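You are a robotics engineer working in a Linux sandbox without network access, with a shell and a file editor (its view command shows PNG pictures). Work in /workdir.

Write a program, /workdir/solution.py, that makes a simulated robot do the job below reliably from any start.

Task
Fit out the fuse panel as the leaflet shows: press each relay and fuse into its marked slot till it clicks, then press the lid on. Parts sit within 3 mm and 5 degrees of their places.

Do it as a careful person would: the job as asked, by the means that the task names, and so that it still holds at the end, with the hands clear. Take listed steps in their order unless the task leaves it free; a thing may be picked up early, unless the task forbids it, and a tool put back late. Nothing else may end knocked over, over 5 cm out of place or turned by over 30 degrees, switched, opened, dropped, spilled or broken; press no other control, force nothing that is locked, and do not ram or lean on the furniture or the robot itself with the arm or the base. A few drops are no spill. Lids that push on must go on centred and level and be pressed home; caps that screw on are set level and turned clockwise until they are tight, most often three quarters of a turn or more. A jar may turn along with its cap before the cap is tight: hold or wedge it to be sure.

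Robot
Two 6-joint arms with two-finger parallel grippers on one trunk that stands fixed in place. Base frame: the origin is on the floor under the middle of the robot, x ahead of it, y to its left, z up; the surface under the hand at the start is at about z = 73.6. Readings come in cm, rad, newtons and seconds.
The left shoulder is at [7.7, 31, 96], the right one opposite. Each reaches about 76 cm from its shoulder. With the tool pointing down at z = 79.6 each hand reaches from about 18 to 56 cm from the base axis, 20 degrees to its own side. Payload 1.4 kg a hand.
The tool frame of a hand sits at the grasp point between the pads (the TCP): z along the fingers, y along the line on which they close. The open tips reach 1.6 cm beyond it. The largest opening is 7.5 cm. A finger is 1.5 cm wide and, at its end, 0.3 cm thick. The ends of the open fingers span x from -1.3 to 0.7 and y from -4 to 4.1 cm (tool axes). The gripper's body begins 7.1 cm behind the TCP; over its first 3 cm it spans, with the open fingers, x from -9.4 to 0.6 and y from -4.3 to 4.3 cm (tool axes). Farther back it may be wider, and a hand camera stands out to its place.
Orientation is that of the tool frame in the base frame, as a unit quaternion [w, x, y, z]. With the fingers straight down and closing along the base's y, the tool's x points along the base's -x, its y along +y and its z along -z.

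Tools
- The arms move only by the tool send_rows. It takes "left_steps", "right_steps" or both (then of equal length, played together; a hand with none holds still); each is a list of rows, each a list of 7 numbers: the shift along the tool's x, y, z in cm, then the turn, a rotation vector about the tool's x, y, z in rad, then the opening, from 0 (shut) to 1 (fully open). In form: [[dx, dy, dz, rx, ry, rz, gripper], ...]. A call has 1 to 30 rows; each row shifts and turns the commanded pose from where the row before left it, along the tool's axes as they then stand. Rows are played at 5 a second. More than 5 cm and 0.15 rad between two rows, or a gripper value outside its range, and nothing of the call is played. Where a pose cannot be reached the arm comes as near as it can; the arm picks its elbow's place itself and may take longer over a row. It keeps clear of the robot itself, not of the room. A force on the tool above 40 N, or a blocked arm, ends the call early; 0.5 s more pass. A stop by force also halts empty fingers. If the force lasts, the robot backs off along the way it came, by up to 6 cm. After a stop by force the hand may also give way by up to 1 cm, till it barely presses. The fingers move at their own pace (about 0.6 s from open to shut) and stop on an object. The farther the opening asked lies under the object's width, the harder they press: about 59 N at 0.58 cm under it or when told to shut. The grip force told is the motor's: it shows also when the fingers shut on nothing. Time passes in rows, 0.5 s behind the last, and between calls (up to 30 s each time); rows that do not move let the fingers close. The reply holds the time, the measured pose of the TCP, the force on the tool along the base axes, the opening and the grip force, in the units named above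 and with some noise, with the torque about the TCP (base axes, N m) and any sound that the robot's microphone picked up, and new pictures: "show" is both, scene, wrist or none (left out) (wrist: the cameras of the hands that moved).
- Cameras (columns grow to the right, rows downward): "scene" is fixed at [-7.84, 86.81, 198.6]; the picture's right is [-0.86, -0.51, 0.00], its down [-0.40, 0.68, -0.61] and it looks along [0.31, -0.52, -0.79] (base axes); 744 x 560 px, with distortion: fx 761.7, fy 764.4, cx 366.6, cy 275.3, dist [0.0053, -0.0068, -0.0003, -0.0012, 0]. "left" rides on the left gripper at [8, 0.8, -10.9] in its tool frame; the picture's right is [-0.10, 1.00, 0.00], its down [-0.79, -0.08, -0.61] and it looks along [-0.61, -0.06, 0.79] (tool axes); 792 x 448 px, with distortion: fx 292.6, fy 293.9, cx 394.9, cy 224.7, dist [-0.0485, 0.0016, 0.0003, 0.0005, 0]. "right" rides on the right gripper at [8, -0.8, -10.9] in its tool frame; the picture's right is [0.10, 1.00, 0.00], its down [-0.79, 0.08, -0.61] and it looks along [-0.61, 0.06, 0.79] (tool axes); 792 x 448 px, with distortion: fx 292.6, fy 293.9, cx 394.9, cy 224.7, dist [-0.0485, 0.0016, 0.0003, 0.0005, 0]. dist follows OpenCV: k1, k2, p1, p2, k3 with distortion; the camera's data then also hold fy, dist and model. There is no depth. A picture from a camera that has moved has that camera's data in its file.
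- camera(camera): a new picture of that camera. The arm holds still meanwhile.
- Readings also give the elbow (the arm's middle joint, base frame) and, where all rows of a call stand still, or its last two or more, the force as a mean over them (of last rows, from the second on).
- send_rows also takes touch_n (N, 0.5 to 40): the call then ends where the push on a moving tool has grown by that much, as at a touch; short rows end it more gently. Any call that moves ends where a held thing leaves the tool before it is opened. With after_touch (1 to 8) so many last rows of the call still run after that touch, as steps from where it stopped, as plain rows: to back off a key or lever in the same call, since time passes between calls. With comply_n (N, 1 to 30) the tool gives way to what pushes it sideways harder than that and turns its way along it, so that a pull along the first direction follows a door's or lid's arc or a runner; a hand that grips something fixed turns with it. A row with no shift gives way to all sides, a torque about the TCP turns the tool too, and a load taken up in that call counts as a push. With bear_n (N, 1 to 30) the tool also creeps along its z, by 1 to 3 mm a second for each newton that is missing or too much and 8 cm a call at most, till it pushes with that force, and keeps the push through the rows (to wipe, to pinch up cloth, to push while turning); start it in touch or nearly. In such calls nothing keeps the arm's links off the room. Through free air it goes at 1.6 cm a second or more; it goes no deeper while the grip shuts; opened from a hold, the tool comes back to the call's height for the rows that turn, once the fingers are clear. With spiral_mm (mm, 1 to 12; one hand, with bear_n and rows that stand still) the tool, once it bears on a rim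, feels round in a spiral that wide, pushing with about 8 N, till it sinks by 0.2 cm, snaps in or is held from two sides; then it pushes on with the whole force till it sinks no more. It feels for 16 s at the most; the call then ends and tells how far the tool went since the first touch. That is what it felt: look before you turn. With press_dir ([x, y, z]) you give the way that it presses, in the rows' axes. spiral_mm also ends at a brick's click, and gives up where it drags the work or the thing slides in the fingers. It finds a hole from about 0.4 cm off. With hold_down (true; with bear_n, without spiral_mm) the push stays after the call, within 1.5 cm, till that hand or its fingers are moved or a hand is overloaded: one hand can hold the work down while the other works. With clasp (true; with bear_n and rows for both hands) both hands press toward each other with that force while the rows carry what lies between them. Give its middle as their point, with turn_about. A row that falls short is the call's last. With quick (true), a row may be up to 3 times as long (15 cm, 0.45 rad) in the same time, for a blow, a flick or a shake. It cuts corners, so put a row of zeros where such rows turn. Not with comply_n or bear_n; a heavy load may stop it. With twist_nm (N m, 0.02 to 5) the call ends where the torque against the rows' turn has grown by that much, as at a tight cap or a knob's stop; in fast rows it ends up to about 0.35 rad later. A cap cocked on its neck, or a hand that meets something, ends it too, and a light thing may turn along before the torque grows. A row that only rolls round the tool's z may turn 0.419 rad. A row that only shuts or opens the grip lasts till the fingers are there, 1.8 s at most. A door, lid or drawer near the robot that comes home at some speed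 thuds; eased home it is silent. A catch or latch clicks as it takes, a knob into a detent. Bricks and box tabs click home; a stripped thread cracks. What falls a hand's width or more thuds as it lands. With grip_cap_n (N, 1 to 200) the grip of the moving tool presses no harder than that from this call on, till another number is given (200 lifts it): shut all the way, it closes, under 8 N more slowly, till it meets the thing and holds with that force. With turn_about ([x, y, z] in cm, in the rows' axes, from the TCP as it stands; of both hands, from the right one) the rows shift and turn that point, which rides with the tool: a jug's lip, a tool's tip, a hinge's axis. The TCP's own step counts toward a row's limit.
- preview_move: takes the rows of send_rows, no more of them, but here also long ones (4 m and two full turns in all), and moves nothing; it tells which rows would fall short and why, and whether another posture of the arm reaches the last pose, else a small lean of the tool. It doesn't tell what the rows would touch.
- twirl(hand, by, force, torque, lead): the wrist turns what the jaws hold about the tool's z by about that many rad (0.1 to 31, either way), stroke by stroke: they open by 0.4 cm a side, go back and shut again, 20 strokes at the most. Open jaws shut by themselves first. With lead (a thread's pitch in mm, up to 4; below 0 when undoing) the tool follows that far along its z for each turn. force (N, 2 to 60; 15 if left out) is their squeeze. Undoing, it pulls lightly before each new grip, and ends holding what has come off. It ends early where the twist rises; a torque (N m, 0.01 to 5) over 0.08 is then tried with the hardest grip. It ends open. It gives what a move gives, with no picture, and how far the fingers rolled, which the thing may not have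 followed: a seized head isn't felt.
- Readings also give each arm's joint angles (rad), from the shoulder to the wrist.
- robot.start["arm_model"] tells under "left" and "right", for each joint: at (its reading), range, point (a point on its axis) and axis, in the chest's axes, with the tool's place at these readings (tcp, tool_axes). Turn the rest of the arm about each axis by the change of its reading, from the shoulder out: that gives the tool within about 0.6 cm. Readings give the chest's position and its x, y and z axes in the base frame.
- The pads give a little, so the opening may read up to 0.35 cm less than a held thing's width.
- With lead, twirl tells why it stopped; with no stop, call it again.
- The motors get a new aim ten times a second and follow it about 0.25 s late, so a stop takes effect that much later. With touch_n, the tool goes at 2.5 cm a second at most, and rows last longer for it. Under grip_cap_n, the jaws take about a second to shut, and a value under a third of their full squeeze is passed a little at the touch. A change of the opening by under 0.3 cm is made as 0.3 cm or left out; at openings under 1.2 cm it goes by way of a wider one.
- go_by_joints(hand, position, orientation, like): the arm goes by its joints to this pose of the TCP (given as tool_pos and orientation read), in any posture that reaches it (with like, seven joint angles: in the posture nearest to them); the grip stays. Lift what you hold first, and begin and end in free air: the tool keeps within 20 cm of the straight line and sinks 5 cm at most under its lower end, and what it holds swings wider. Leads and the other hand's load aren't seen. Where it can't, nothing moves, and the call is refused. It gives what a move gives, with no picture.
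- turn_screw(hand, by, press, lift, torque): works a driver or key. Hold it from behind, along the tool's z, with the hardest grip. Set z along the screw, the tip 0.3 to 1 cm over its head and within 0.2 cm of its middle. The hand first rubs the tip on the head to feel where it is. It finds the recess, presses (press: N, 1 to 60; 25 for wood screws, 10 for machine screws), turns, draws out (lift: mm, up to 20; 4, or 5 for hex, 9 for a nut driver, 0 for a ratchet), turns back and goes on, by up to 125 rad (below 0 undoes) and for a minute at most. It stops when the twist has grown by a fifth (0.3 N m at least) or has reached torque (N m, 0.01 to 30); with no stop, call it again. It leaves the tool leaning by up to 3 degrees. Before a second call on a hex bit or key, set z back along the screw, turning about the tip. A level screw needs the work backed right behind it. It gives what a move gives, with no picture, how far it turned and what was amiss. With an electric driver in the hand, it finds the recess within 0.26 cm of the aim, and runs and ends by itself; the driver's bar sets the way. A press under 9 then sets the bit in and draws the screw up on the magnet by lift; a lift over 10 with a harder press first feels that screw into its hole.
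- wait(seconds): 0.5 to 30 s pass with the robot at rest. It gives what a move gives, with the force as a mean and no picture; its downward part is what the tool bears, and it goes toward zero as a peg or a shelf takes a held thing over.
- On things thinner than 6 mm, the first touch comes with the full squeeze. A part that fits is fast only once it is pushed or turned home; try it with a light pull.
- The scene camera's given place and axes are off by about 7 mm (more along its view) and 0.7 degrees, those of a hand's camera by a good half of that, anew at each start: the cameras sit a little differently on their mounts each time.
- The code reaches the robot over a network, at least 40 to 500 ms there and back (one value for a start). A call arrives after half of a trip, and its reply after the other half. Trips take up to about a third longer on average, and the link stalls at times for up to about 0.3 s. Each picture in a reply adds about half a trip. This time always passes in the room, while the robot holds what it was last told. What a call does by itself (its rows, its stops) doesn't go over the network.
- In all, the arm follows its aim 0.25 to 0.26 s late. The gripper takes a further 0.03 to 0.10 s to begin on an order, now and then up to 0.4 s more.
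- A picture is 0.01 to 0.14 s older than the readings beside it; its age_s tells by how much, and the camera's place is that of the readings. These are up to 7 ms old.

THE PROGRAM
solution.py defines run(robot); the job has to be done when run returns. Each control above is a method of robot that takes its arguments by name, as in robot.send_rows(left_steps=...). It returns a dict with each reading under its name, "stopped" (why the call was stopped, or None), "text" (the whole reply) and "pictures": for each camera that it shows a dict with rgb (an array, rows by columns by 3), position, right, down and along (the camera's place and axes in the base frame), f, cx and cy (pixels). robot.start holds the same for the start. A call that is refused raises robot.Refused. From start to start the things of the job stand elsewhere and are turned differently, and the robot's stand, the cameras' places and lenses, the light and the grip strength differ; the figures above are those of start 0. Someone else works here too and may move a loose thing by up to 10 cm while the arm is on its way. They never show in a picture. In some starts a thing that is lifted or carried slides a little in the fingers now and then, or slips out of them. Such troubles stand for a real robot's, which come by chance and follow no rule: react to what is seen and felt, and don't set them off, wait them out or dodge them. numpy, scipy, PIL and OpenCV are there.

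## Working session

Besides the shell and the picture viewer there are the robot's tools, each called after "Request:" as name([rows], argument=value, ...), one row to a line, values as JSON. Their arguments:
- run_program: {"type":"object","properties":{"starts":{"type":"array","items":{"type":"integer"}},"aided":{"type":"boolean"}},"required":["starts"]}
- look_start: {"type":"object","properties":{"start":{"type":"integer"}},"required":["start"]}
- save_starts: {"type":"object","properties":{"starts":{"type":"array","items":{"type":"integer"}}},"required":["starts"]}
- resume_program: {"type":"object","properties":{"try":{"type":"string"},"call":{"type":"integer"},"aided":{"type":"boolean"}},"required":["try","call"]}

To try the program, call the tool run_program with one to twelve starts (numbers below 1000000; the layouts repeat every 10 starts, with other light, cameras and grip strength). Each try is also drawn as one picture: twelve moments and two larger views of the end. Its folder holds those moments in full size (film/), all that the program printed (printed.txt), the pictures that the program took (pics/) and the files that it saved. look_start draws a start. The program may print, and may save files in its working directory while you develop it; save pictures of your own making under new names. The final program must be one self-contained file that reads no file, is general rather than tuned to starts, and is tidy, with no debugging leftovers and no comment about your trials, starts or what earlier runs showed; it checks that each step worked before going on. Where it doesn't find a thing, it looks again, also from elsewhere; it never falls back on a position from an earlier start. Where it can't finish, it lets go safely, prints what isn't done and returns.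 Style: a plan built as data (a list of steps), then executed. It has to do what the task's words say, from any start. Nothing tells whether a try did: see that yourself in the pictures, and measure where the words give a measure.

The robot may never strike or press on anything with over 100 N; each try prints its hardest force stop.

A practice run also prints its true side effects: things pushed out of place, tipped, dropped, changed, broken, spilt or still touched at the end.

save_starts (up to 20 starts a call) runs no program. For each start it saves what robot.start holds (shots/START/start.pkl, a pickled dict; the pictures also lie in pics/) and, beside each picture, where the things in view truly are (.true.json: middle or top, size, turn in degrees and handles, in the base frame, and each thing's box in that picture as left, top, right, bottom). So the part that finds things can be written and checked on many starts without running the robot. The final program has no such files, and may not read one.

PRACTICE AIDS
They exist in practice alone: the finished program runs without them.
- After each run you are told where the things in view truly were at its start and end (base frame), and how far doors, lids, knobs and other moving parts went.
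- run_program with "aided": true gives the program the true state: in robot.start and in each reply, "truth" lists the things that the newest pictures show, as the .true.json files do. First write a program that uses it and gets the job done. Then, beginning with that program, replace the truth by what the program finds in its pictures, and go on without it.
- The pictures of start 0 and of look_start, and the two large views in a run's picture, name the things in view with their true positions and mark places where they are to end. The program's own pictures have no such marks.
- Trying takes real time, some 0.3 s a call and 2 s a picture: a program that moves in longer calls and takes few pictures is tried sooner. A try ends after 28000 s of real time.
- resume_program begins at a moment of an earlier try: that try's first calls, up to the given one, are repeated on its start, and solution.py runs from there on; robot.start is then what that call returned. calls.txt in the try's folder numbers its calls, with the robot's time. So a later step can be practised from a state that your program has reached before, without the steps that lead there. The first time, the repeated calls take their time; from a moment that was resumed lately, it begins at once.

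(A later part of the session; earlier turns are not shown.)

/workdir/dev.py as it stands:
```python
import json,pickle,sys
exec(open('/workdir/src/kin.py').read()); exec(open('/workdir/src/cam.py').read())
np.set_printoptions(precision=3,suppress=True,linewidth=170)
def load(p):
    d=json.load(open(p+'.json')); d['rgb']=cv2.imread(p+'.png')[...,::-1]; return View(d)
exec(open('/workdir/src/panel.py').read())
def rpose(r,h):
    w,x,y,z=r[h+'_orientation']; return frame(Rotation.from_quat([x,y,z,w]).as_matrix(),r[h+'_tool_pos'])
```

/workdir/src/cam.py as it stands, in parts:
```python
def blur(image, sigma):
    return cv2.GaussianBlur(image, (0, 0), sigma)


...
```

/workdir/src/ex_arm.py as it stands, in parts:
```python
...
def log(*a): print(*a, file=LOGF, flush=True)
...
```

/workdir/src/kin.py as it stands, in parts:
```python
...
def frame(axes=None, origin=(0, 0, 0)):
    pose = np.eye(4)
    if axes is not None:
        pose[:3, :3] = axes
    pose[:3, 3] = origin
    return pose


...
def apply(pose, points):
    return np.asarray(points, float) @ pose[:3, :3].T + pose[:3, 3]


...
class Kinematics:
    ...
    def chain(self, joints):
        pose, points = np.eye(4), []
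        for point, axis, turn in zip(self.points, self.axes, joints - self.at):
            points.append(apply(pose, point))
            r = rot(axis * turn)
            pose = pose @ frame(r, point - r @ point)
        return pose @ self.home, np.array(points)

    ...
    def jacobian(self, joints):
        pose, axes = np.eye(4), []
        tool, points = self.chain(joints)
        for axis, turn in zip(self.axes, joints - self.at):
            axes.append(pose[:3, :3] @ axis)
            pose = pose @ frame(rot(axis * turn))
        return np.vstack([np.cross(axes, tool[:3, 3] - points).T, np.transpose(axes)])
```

View /workdir/v/m.png

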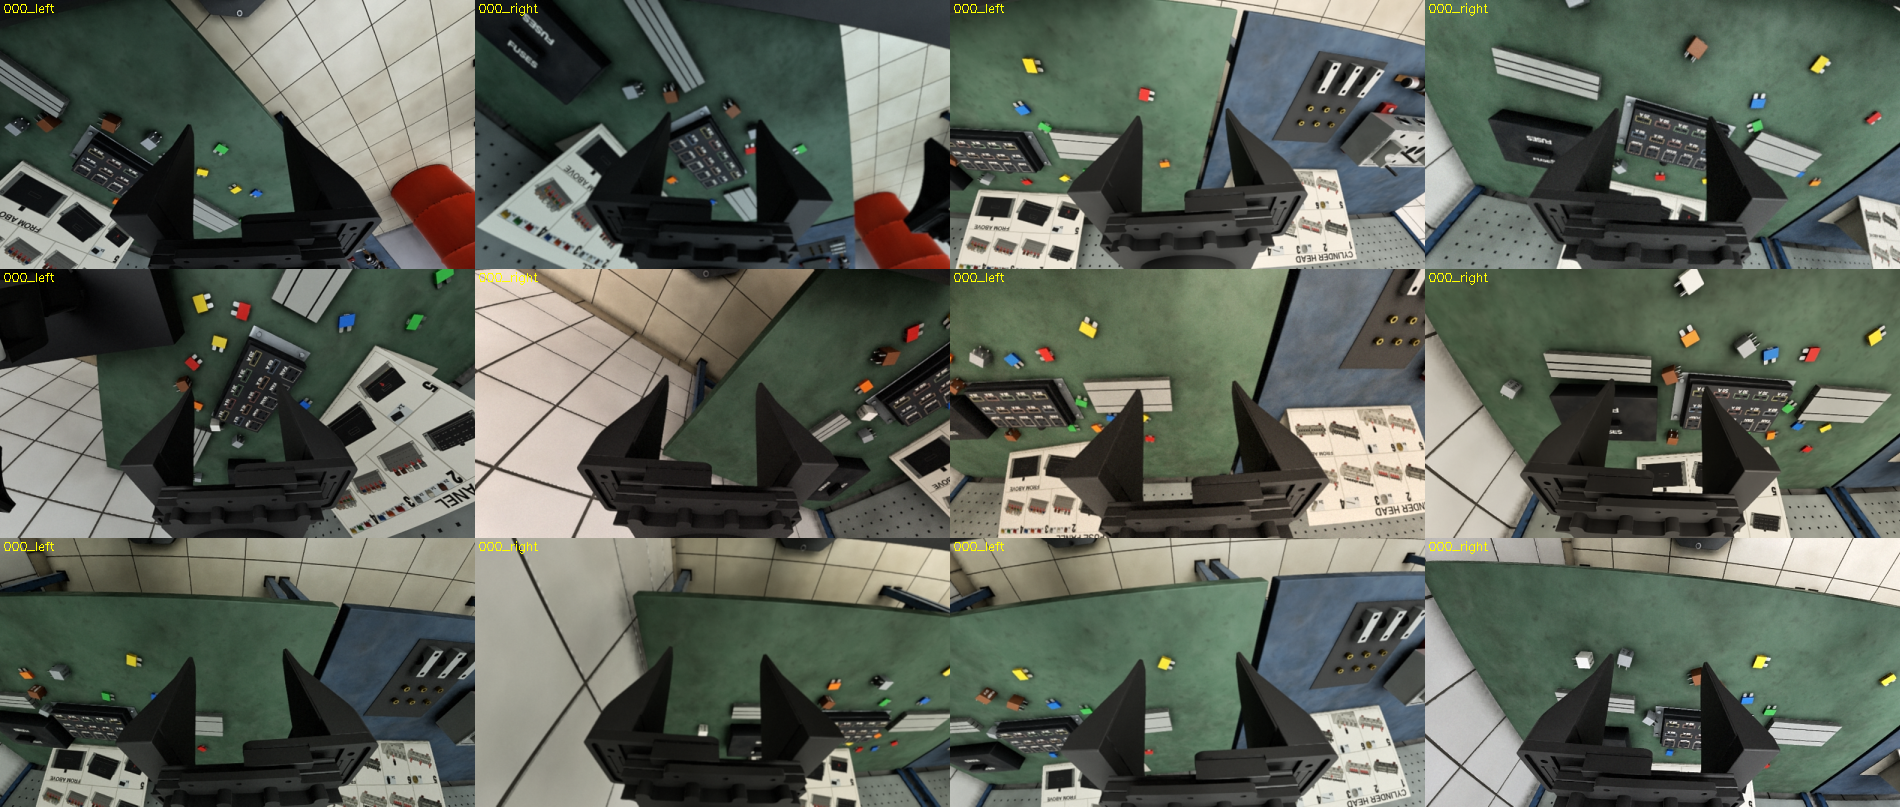

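View /workdir/v/m2.png

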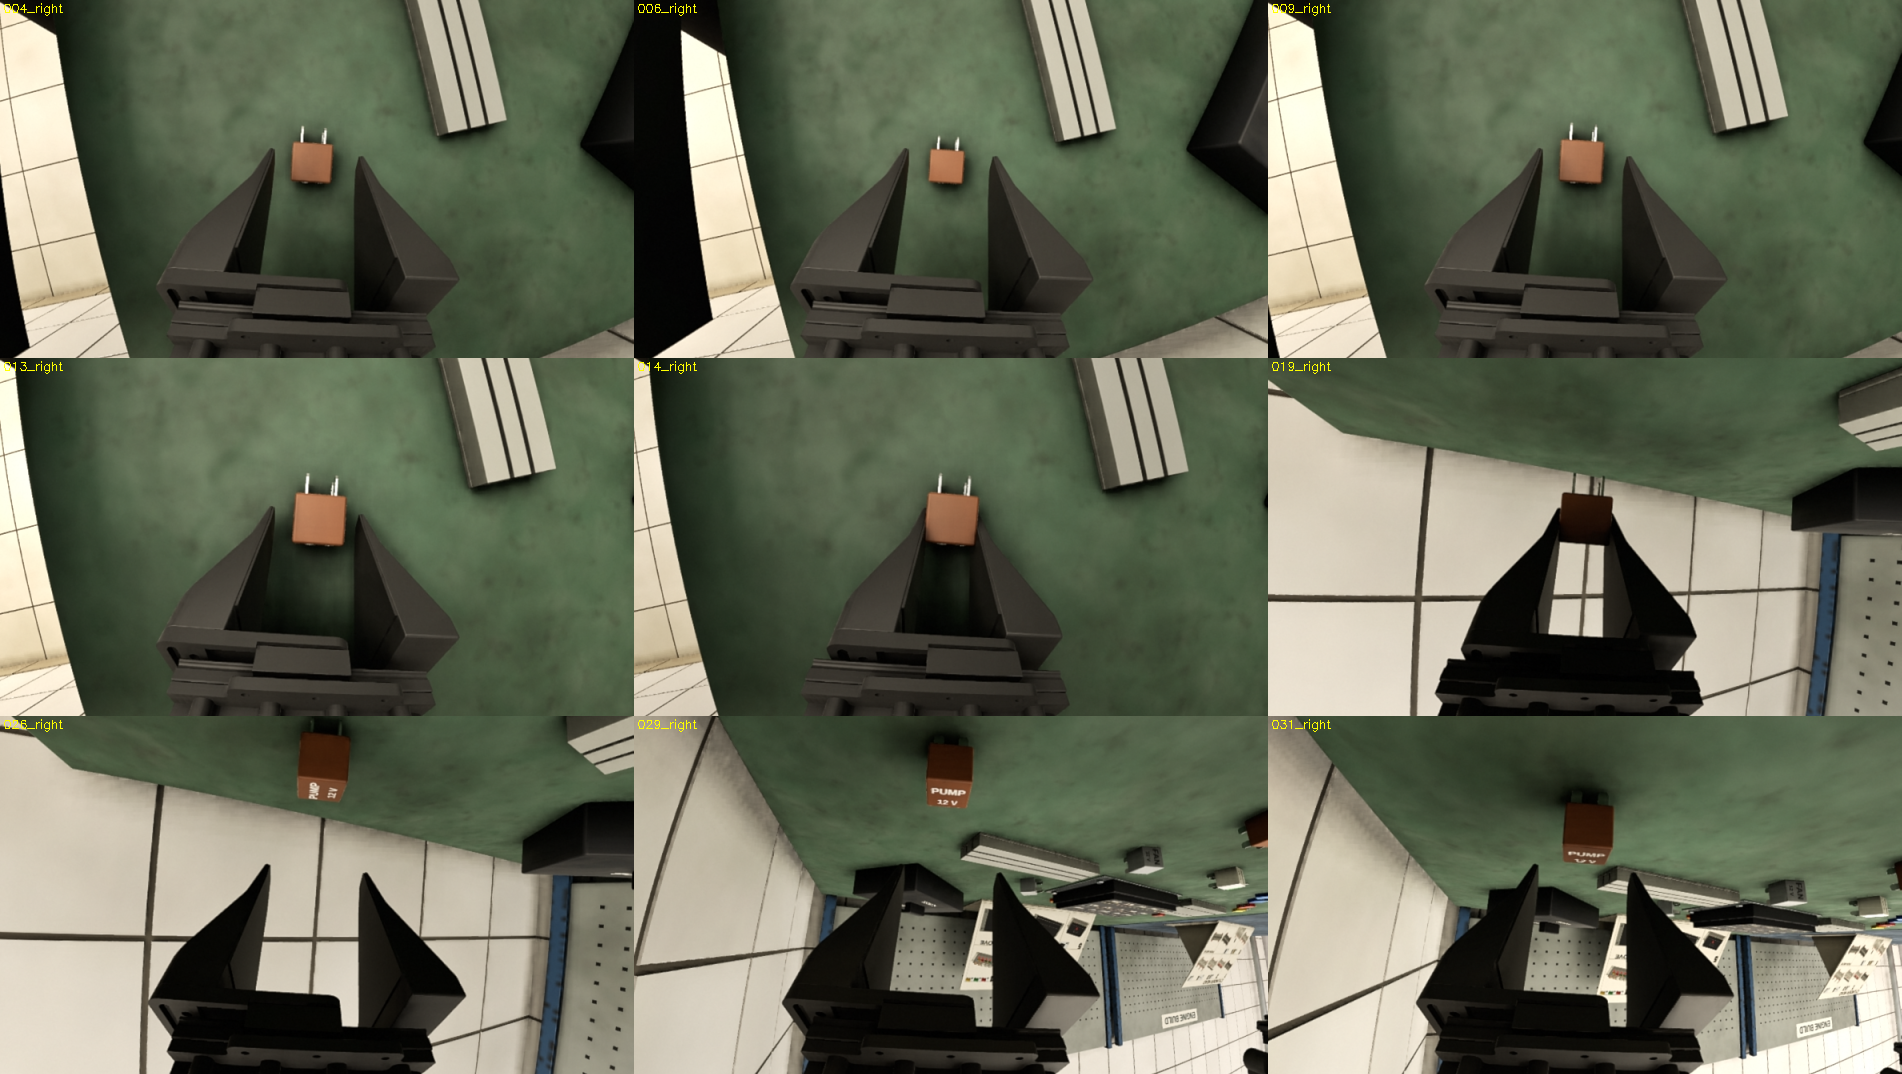

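```bash
cd /workdir
python3 t2.py 2>&1 | tail -22; cat src/ex4.py | head -20
cat > t4.py <<'E'
from dev import *
import glob
tiles=[];n=[]
for s in range(20):
    things={}
    for c in ('left','right','scene'):
        T=json.load(open(f'shots/{s}/pics/000_{c}.true.json'))['things']
        for t in T: things[(t['name'],*t['centre'])]=t
    P=[t for t in things.values() if t['name'] in('relay','maxi fuse')]
    d=min(np.linalg.norm(np.maximum(np.abs(t['centre'][:2])-np.array([17.7,45.7]),0)) for t in P)
    far=sorted((round(min(np.hypot(t['centre'][0]-6,t['centre'][1]-y) for y in(-30,30))),t['name'][0]) for t in P)[-4:]
    cols=[]
    for c in ('left','right'):
        im=load(f'shots/{s}/pics/000_{c}').rgb; g=im[...,1]-(im[...,0]+im[...,2])/2
        cols.append(np.median(im[g>12],0).round())
    print(s,len(P),round(d,1),far,*cols,{t['name']:t['size'] for t in things.values() if t not in P} if s<3 else '')
E
python3 t4.py; python3 -c "
import pickle;d=pickle.load(open('/workdir/shots/1/start.pkl','rb'));print(d.keys());print(d['text'][:300]);print(d['arm_model']['left'])"
```

```text
left [  7.894   0.854 -10.931] [0.016 0.02  0.012] fk [0.025 0.019 0.038]
  raw [50.999  7.433 78.062] [0.161 0.207 0.159] [-0.909 -0.721  5.145] [0.196 0.24  0.142]
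right [  7.903  -0.826 -10.917] [0.014 0.022 0.011] fk [0.035 0.025 0.033]
  raw [50.465  7.896 78.297] [0.206 0.139 0.079] [ 0.318 -0.206  7.14 ] [0.231 0.199 0.102]
off [50.612  8.138 77.454  0.107] 1.966725002357157e-12 [0.054 0.067 0.064 0.09  0.108 0.107]
+flex [50.588  8.066 77.541  0.106] 4.180245063808656e-12 [0.05  0.066 0.061 0.086 0.093 0.108]
+back [50.616  8.126 77.514  0.107] 1.0328802546672096e-12 [0.031 0.043 0.059 0.077 0.072 0.094]
     [-0.5 -0.1  0.3 -0.3  0.4  0.4] [-0.22 -0.26  0.09] [0.2 0.2 0.2] [ 0.  -0.1  1.   0.9 -1.   0.2] [-0.3 -0.   0.1 12.7  1.3 -0.4]
     [ 0.4 -0.  -0.4 -0.3  0.7  1.1] [ 0.11 -0.21  0.55] [ 0.1 -0.   0.1] [ 0.   0.5  1.5  4.8  0.2 -0. ] [-1.6 -0.  -0.2 -0.1  2.  -0.5]
+scale [50.615  8.128 77.515  0.107] 0.0018623674373360898 [0.031 0.043 0.06  0.078 0.072 0.094]
left [  7.893   0.859 -10.94 ] [0.014 0.015 0.02 ] fk [0.033 0.031 0.036]
  raw [51.138  6.999 76.889] [0.218 0.261 0.215] [-0.746 -0.72   5.367] [0.205 0.31  0.123]
right [  7.901  -0.831 -10.926] [0.011 0.017 0.019] fk [0.032 0.033 0.038]
  raw [50.408  8.208 77.319] [0.12  0.247 0.118] [-0.001 -0.342  7.303] [0.332 0.338 0.136]
off [50.625  8.132 77.031  0.105] -1.1569838105409455e-12 [0.06  0.072 0.072 0.091 0.129 0.116]
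+flex [50.642  8.044 77.021  0.104] 8.063159004198927e-15 [0.056 0.072 0.068 0.096 0.105 0.116]
+back [50.681  8.067 77.037  0.105] -1.9165978949455494e-12 [0.036 0.036 0.067 0.093 0.085 0.092]
     [-0.5  0.4 -0.8 -0.3  0.5  0. ] [ 0.26  0.23 -0.64] [ 0.1 -0.1 -0.3] [ 0.  -0.4  3.5  0.4 -0.1 -0.1] [-1.3  0.2 -0.4 15.   1.6  0.3]
     [ 0.3  0.1 -0.5 -0.3  0.6  1.2] [-0.42  0.22  0.24] [ 0.1 -0.   0.4] [-0.   0.4  1.6  3.4  0.1  0. ] [-1.6  0.  -0.2 -0.1  2.2 -0.7]
+scale [50.682  8.066 77.037  0.105] -0.0006901701278469446 [0.036 0.036 0.067 0.093 0.085 0.092]
def run(robot):
    L, R = arms(robot)
    L.grip = 0
    F = 'maxi fuse'
    rng = np.random.default_rng(0)
    slot = G @ frame(None, slot_centre(1, 0)+[0, 0, .1])
    hs = []
    def tip():
        t = L.near(F); return frame(rot([0, 0, D(t[3]-90)]), t[:3]-[0, 0, 1.65])
    hold = inverse(L.pose) @ tip()
    S = slot @ inverse(hold)
    for z in (3, 2.5, 2, 1.5, 1):
        L.line(up(S, z)); hs.append((inverse(L.pose)@tip())[:3,3])
    hold[:3,3] = np.mean(hs, 0); log(hold, np.std(hs, 0))
    S = slot @ inverse(hold)
    def st(tag): log(len(REC), tag, (inverse(slot)@L.pose@hold)[:3,3], 'true', (inverse(slot)@tip())[:3,3], L.near(F)[3:], 'F', L.F, L.r['left_width'])
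    for dx, dy in [(x, 0) for x in (-.4, -.3, -.2, -.1, 0, .1, .2, .3, .4)]+[(0, y) for y in (-.4, -.3, -.2, -.1, .1, .2, .3, .4, 0)]:
        T = slot @ frame(None, (dx, dy, 0)) @ inverse(hold)
        L.line(up(T, .9)); L.settle(up(T, .3), tol=.1, tries=3)
        L.push(T, [0, 0, -2.5], still=2, step=.006); st(f'peck {dx} {dy}')
0 15 8.2 [(54, 'm'), (56, 'm'), (60, 'm'), (62, 'm')] [ 85. 107.  83.] [ 84. 100.  73.] {'fuse panel lid': [22.8, 14.0, 7.0]}
1 15 8.6 [(72, 'm'), (78, 'm'), (80, 'm'), (88, 'm')] [47. 66. 55.] [50. 70. 62.] {'fuse panel lid': [22.8, 14.0, 7.0]}
2 15 9.0 [(56, 'm'), (60, 'm'), (65, 'm'), (66, 'm')] [ 77. 104.  89.] [70. 96. 84.] {'fuse panel lid': [22.8, 14.0, 7.0]}
3 15 3.1 [(59, 'm'), (61, 'm'), (65, 'm'), (65, 'm')] [ 90. 116.  93.] [ 82. 107.  89.] 
4 14 1.3 [(51, 'm'), (61, 'm'), (61, 'm'), (68, 'r')] [52. 69. 56.] [59. 73. 57.] 
5 15 8.8 [(58, 'm'), (58, 'r'), (61, 'm'), (62, 'm')] [ 94. 110.  82.] [81. 98. 74.] 
6 15 11.1 [(61, 'm'), (62, 'm'), (63, 'm'), (71, 'm')] [ 81. 112. 103.] [ 77. 107.  97.] 
7 15 7.8 [(49, 'm'), (52, 'm'), (55, 'm'), (59, 'm')] [71. 90. 69.] [60. 76. 56.] 
8 15 25.6 [(77, 'm'), (78, 'm'), (81, 'm'), (82, 'm')] [57. 78. 61.] [68. 88. 67.] 
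9 15 10.8 [(55, 'm'), (55, 'm'), (60, 'r'), (64, 'r')] [73. 96. 73.] [66. 83. 60.] 
10 15 8.2 [(54, 'm'), (56, 'm'), (60, 'm'), (62, 'm')] [61. 79. 66.] [64. 84. 71.] 
11 15 12.4 [(52, 'm'), (64, 'm'), (67, 'm'), (71, 'm')] [ 81. 113.  97.] [ 90. 122. 106.] 
12 15 24.0 [(70, 'm'), (74, 'm'), (80, 'm'), (81, 'm')] [ 87. 113.  91.] [ 86. 109.  92.] 
13 15 3.1 [(59, 'm'), (61, 'm'), (65, 'm'), (65, 'm')] [ 92. 116.  97.] [82. 99. 80.] 
14 15 6.4 [(58, 'm'), (59, 'r'), (64, 'm'), (64, 'm')] [56. 77. 63.] [68. 86. 71.] 
15 15 14.1 [(61, 'm'), (61, 'm'), (68, 'r'), (69, 'm')] [62. 85. 69.] [64. 84. 69.] 
16 15 14.2 [(62, 'm'), (64, 'm'), (66, 'm'), (69, 'm')] [71. 90. 78.] [62. 83. 72.] 
17 15 7.8 [(49, 'm'), (52, 'm'), (55, 'm'), (59, 'm')] [60. 78. 64.] [62. 83. 70.] 
18 15 10.4 [(61, 'm'), (66, 'm'), (66, 'm'), (68, 'm')] [60. 77. 57.] [64. 82. 62.] 
19 15 14.7 [(58, 'm'), (59, 'm'), (63, 'r'), (66, 'r')] [68. 88. 71.] [55. 78. 64.] 
dict_keys(['stopped', 'text', 'clock', 'left_tool_pos', 'left_orientation', 'left_wrist_force', 'left_moment', 'left_width', 'left_grip_force', 'left_joint angles', 'left_elbow', 'right_tool_pos', 'right_orientation', 'right_wrist_force', 'right_moment', 'right_width', 'right_grip_force', 'right_joint angles', 'right_elbow', 'chest position', 'chest axes', 'pictures', 'arm_model'])
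clock: 0.0
left_tool_pos: [27.29, -2.78, 98.06]
left_orientation: [0.005, 0.001, 1.0, -0.004]
left_wrist_force: [0.5, -0.6, -0.2]
left_moment: [-0.01, 0.03, -0.02]
left_width: 7.5
left_grip_force: 0.0
left_joint angles: [0.908, 0.581, 0.0, 1.068, 1.482, 1.573, 0.904]
left_elbow: [16.21, 17.0, 118.11
{'at': [0.90705, 0.58067, 0.0, 1.06849, 1.48144, 1.57237, 0.90443], 'range': [[-2.58309, 3.01942], [-1.53589, 2.05949], [0.0, 0.0], [0.03491, 3.05433], [-1.53589, 1.53589], [0.03491, 3.10669], [-2.05949, 2.05949]], 'point': [[6.0, 30.0, -4.09], [7.23, 28.42, 0.0], [7.23, 28.42, 0.0], [16.15, 17.01, 22.07], [31.49, -2.6, 26.13], [33.98, -5.77, 18.78], [31.57, -2.68, 15.21]], 'axis': [[0.0, 0.0, -1.0], [0.7877, 0.6161, 0.0], [0.0, 0.0, 0.0], [0.7877, 0.6161, 0.0], [0.7877, 0.6161, 0.0], [0.616, -0.7876, 0.011], [-0.008, 0.0077, 0.9999]], 'slides': [False, False, False, False, False, False, False], 'tcp': [27.28, -2.77, 2.07], 'tool_axes': [[-1.0, 0.0025, -0.0081], [0.0026, 1.0, -0.0076], [0.008, -0.0077, -0.9999]]}
```

```bash
cd /workdir && cat > t5.py <<'E'
from dev import *
d=pickle.load(open('shots/0/start.pkl','rb'))
K={h:Kinematics(d['arm_model'][h],frame(np.array(d['chest axes']).T,d['chest position'])) for h in('left','right')}
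def grav(k,q):
    T,p=k.chain(q); J=k.jacobian(q); ax=J[3:].T
    ms=[(1,1.2,(p[1]+p[2])/2),(2,1.0,(p[2]+p[3])/2),(3,.45,p[4]),(4,.4,p[5]),(5,.6,apply(T,[-4,0,-9]))]
    return np.array([sum(m*np.cross(c-p[j],[0,0,-.0981])@ax[j] for i,m,c in ms if i>=j) for j in range(6)])
np.set_printoptions(precision=1,suppress=True,linewidth=200)
for run in ('005',):
    R=pickle.load(open(f'runs/{run}_start0/log.pkl','rb'))
    if isinstance(R,tuple): R=R[0]
    prev={}
    for h,q,qc,r in R[:40]:
        if h in prev and np.abs(qc-prev[h][1]).max()>1e-4:
            print(h[0],'dq',((q-prev[h][0])*1e3).round().astype(int),'e',((qc-q)*1e3).round().astype(int),'g',grav(K[h],q)[1:5])
        prev[h]=q,qc
print({k:v for k,v in d['pictures']['left'].items() if k!='rgb'})
E
python3 t5.py; cat src/ex3.py | head -27
```

```text
l dq [   3  124   49 -172    0    2] e [  0   2   6 -10  -3   1] g [ 6.8  3.4  0.2 -0. ]
l dq [  2   4  13 -13   0   8] e [-1  7 -1 -3 -7 -4] g [ 6.8  3.3  0.2 -0. ]
l dq [ -2  -4 -10   6  -1 -10] e [-3 -5 -3  3 -6 -5] g [6.8 3.4 0.2 0. ]
l dq [  1   0  14 -10  -2   9] e [-1 11 -5  1 -4  2] g [6.7 3.3 0.2 0. ]
l dq [-1  5 -7  7  2 -6] e [ -1   7 -10   6  -4  -8] g [6.8 3.3 0.2 0. ]
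l dq [ 1 -9 -9  3  0 -1] e [-1 -2 -2 -2 -5 -5] g [6.8 3.4 0.2 0. ]
l dq [-4  8 12 -9 -3  0] e [ 1  8 -2  0 -2  0] g [6.8 3.3 0.2 0. ]
l dq [  5  44   3 -51   1   1] e [ -2   7   5 -14  -1   0] g [6.9 3.1 0.2 0. ]
l dq [   1 -119  -34  156    0    0] e [-4 -5 -1  0 -2  0] g [6.6 3.7 0.2 0. ]
l dq [  243  -231   317   -84    -2 -1296] e [  1 -11   8  -4  -1 -10] g [ 4.6  3.4  0.2 -0. ]
l dq [   2  112   44 -163   -1   -6] e [ 0 -1 -1  3  0 -4] g [ 4.8  2.8  0.2 -0. ]
l dq [  3  39  11 -46  -3   2] e [-4 10  0 -4 -7 -6] g [ 4.9  2.6  0.2 -0. ]
l dq [   2 -227  -71  280    3   -4] e [-6 -6 -5  6  1 -4] g [ 4.3  3.7  0.2 -0. ]
l dq [ 404  474 -239  203  597  545] e [-1  1 -1  3  6  0] g [ 6.3  2.2 -0.5 -0.3]
l dq [  -2  162    0 -159    1    2] e [ 1  4 -7  2  5 -2] g [ 6.6  1.5 -0.5 -0.3]
l dq [ 4  9 -9  0 -1 -4] e [ 0  3 -5  7 10 -6] g [ 6.7  1.5 -0.5 -0.3]
l dq [-6 -4  2  4  6  9] e [  0 -11   2   4   4   0] g [ 6.7  1.5 -0.5 -0.3]
l dq [  4  -4   1  -6   2 -12] e [ 2 -6 -2 -1  1 -3] g [ 6.7  1.5 -0.5 -0.3]
l dq [ 1 17 -4  3 -1 17] e [-4 -5 -3  7 -5 -4] g [ 6.7  1.4 -0.5 -0.3]
l dq [-3 -2  1  1 -2 -7] e [ -3 -22   8   5  -3 -13] g [ 6.7  1.4 -0.5 -0.3]
l dq [ 1 -3  3  0  2 -5] e [ -2 -19   5   3  -2  -8] g [ 6.7  1.4 -0.5 -0.3]
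l dq [  2  23 -11 -24 -12  -6] e [ -2  32   0 -57 -23   4] g [ 6.8  1.4 -0.5 -0.3]
l dq [   1 -264   23  241    4    1] e [-2 -6 -9 12  4 -3] g [ 6.1  2.4 -0.5 -0.3]
l dq [ -124  -518   326 -1022  -224  1266] e [ -6 -14   4  -2  -8   0] g [ 4.6  4.8  1.2 -0.1]
l dq [ 168  532 -673  185  110  134] e [-3  4 -1 -5 -1  3] g [ 9.   5.2  1.2 -0.2]
{'position': array([ 19.2,  46. , 107.4]), 'right': array([0.1, 1. , 0. ]), 'down': array([ 0.8, -0.1,  0.6]), 'along': array([ 0.6, -0. , -0.8]), 'f': 292.6, 'cx': 394.9, 'cy': 224.7, 'fy': 293.9, 'dist': array([-0.,  0.,  0.,  0.,  0.]), 'model': 'radial', 'age_s': 0.031}
def run(robot):
    L, R = arms(robot)
    F = 'maxi fuse'
    def st(tag, A=L, n=F): log(len(REC), tag, A.pose[:3,3], A.near(n), 'F', A.F, 'w', A.r[A.name+'_width'], A.r[A.name+'_grip_force'])
    P = frame(tool_axes(D(-1), 0), (31.4, 32.9, 75.2))
    L.grip = 4.6/7.5; L.go(up(P, 6)); L.look(); L.line(up(P, 1.5)); L.settle(up(P, 1.5), verbose=True); L.look()
    L.push(P, [0, 0, -3], still=2); st('down'); L.opening(0); st('shut'); L.line(up(P, 4)); L.look(); st('up')
    P = frame(tool_axes(D(-90), 0), (28, 31, 75.2))
    L.line(up(P, 4)); L.line(up(P, 1)); L.push(P, [0, 0, -2.5], still=2); st('put'); L.opening(4.6); L.line(up(P, 6)); L.look(); st('left')
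    t = L.near(F); b = D(t[3]+90)
    A = tool_axes(b+np.pi, D(-42)); low = np.r_[t[:2], 73.6] - heading(b)*(1.65-.7)
    P = frame(A, low - A@[-.8, 0, 1.6])
    L.go(up(P, 6)); L.look(); L.line(up(P, 1.5)); L.settle(up(P, 1.5), verbose=True); L.look(); log(P[:3,3])
    L.push(P, [0, 0, -3], still=2, show='both'); st('down'); L.opening(0, show='wrist'); st('shut')
    t = L.near(F); b = D(t[3]+90)
    part = frame(np.column_stack([-UP, np.cross(-heading(b), -UP), -heading(b)]), np.r_[t[:2], 74.05]+heading(b)*1.65)
    hold = inverse(L.pose) @ part; log(hold)
    L.line(up(P, 8)); L.look(); st('up')
    S = G @ inverse(hold)
    L.go(frame(S[:3,:3], (38, 20, 86))); L.look(); st('turned')
    L.go(up(S, 4)); L.look(); st('over')
    R.go(frame(tool_axes(D(75), D(35)), (47, -1, 83))); R.look()
    L.line(up(S, 1)); L.settle(up(S, .5), verbose=True); L.look(); st('hover'); R.look()
    for f in (2, 4, 6):
        L.push(S, [0, 0, -f], still=2, step=.004); st(f'push{f}'); log('    tip', (inverse(G)@L.pose@hold)[:3,3])
    L.look(); R.look(); st('end')
    pickle.dump((REC, hold), open('log.pkl', 'wb'))
```

```bash
cd /workdir && cat > t6.py <<'E'
from dev import *
import glob
fs=['shots/1/pics/000_right','shots/5/pics/000_right','shots/6/pics/000_left','shots/4/pics/000_left','runs/009_start0/pics/029_right',sorted(glob.glob('runs/005_start0/pics/*left.png'))[6][:-4]]
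rows=[]
for f in fs:
    im=load(f).rgb; b=blur(im,.8); g=(b[...,1]-(b[...,0]+b[...,2])/2)/(b[...,1]+8); w=(b[...,0]-b[...,2])/(b[...,1]+8)
    c=lambda x,lo,hi:cv2.applyColorMap(np.clip((x-lo)/(hi-lo)*255,0,255).astype(np.uint8),cv2.COLORMAP_JET)
    rows.append(cv2.resize(np.hstack([im[...,::-1].astype(np.uint8),c(g,-.1,.5),c(w,-.4,.4)]),None,fx=.7,fy=.7,interpolation=cv2.INTER_AREA))
cv2.imwrite('v/m.png',np.vstack(rows))
E
python3 t6.py
```

```text
(no output)
```

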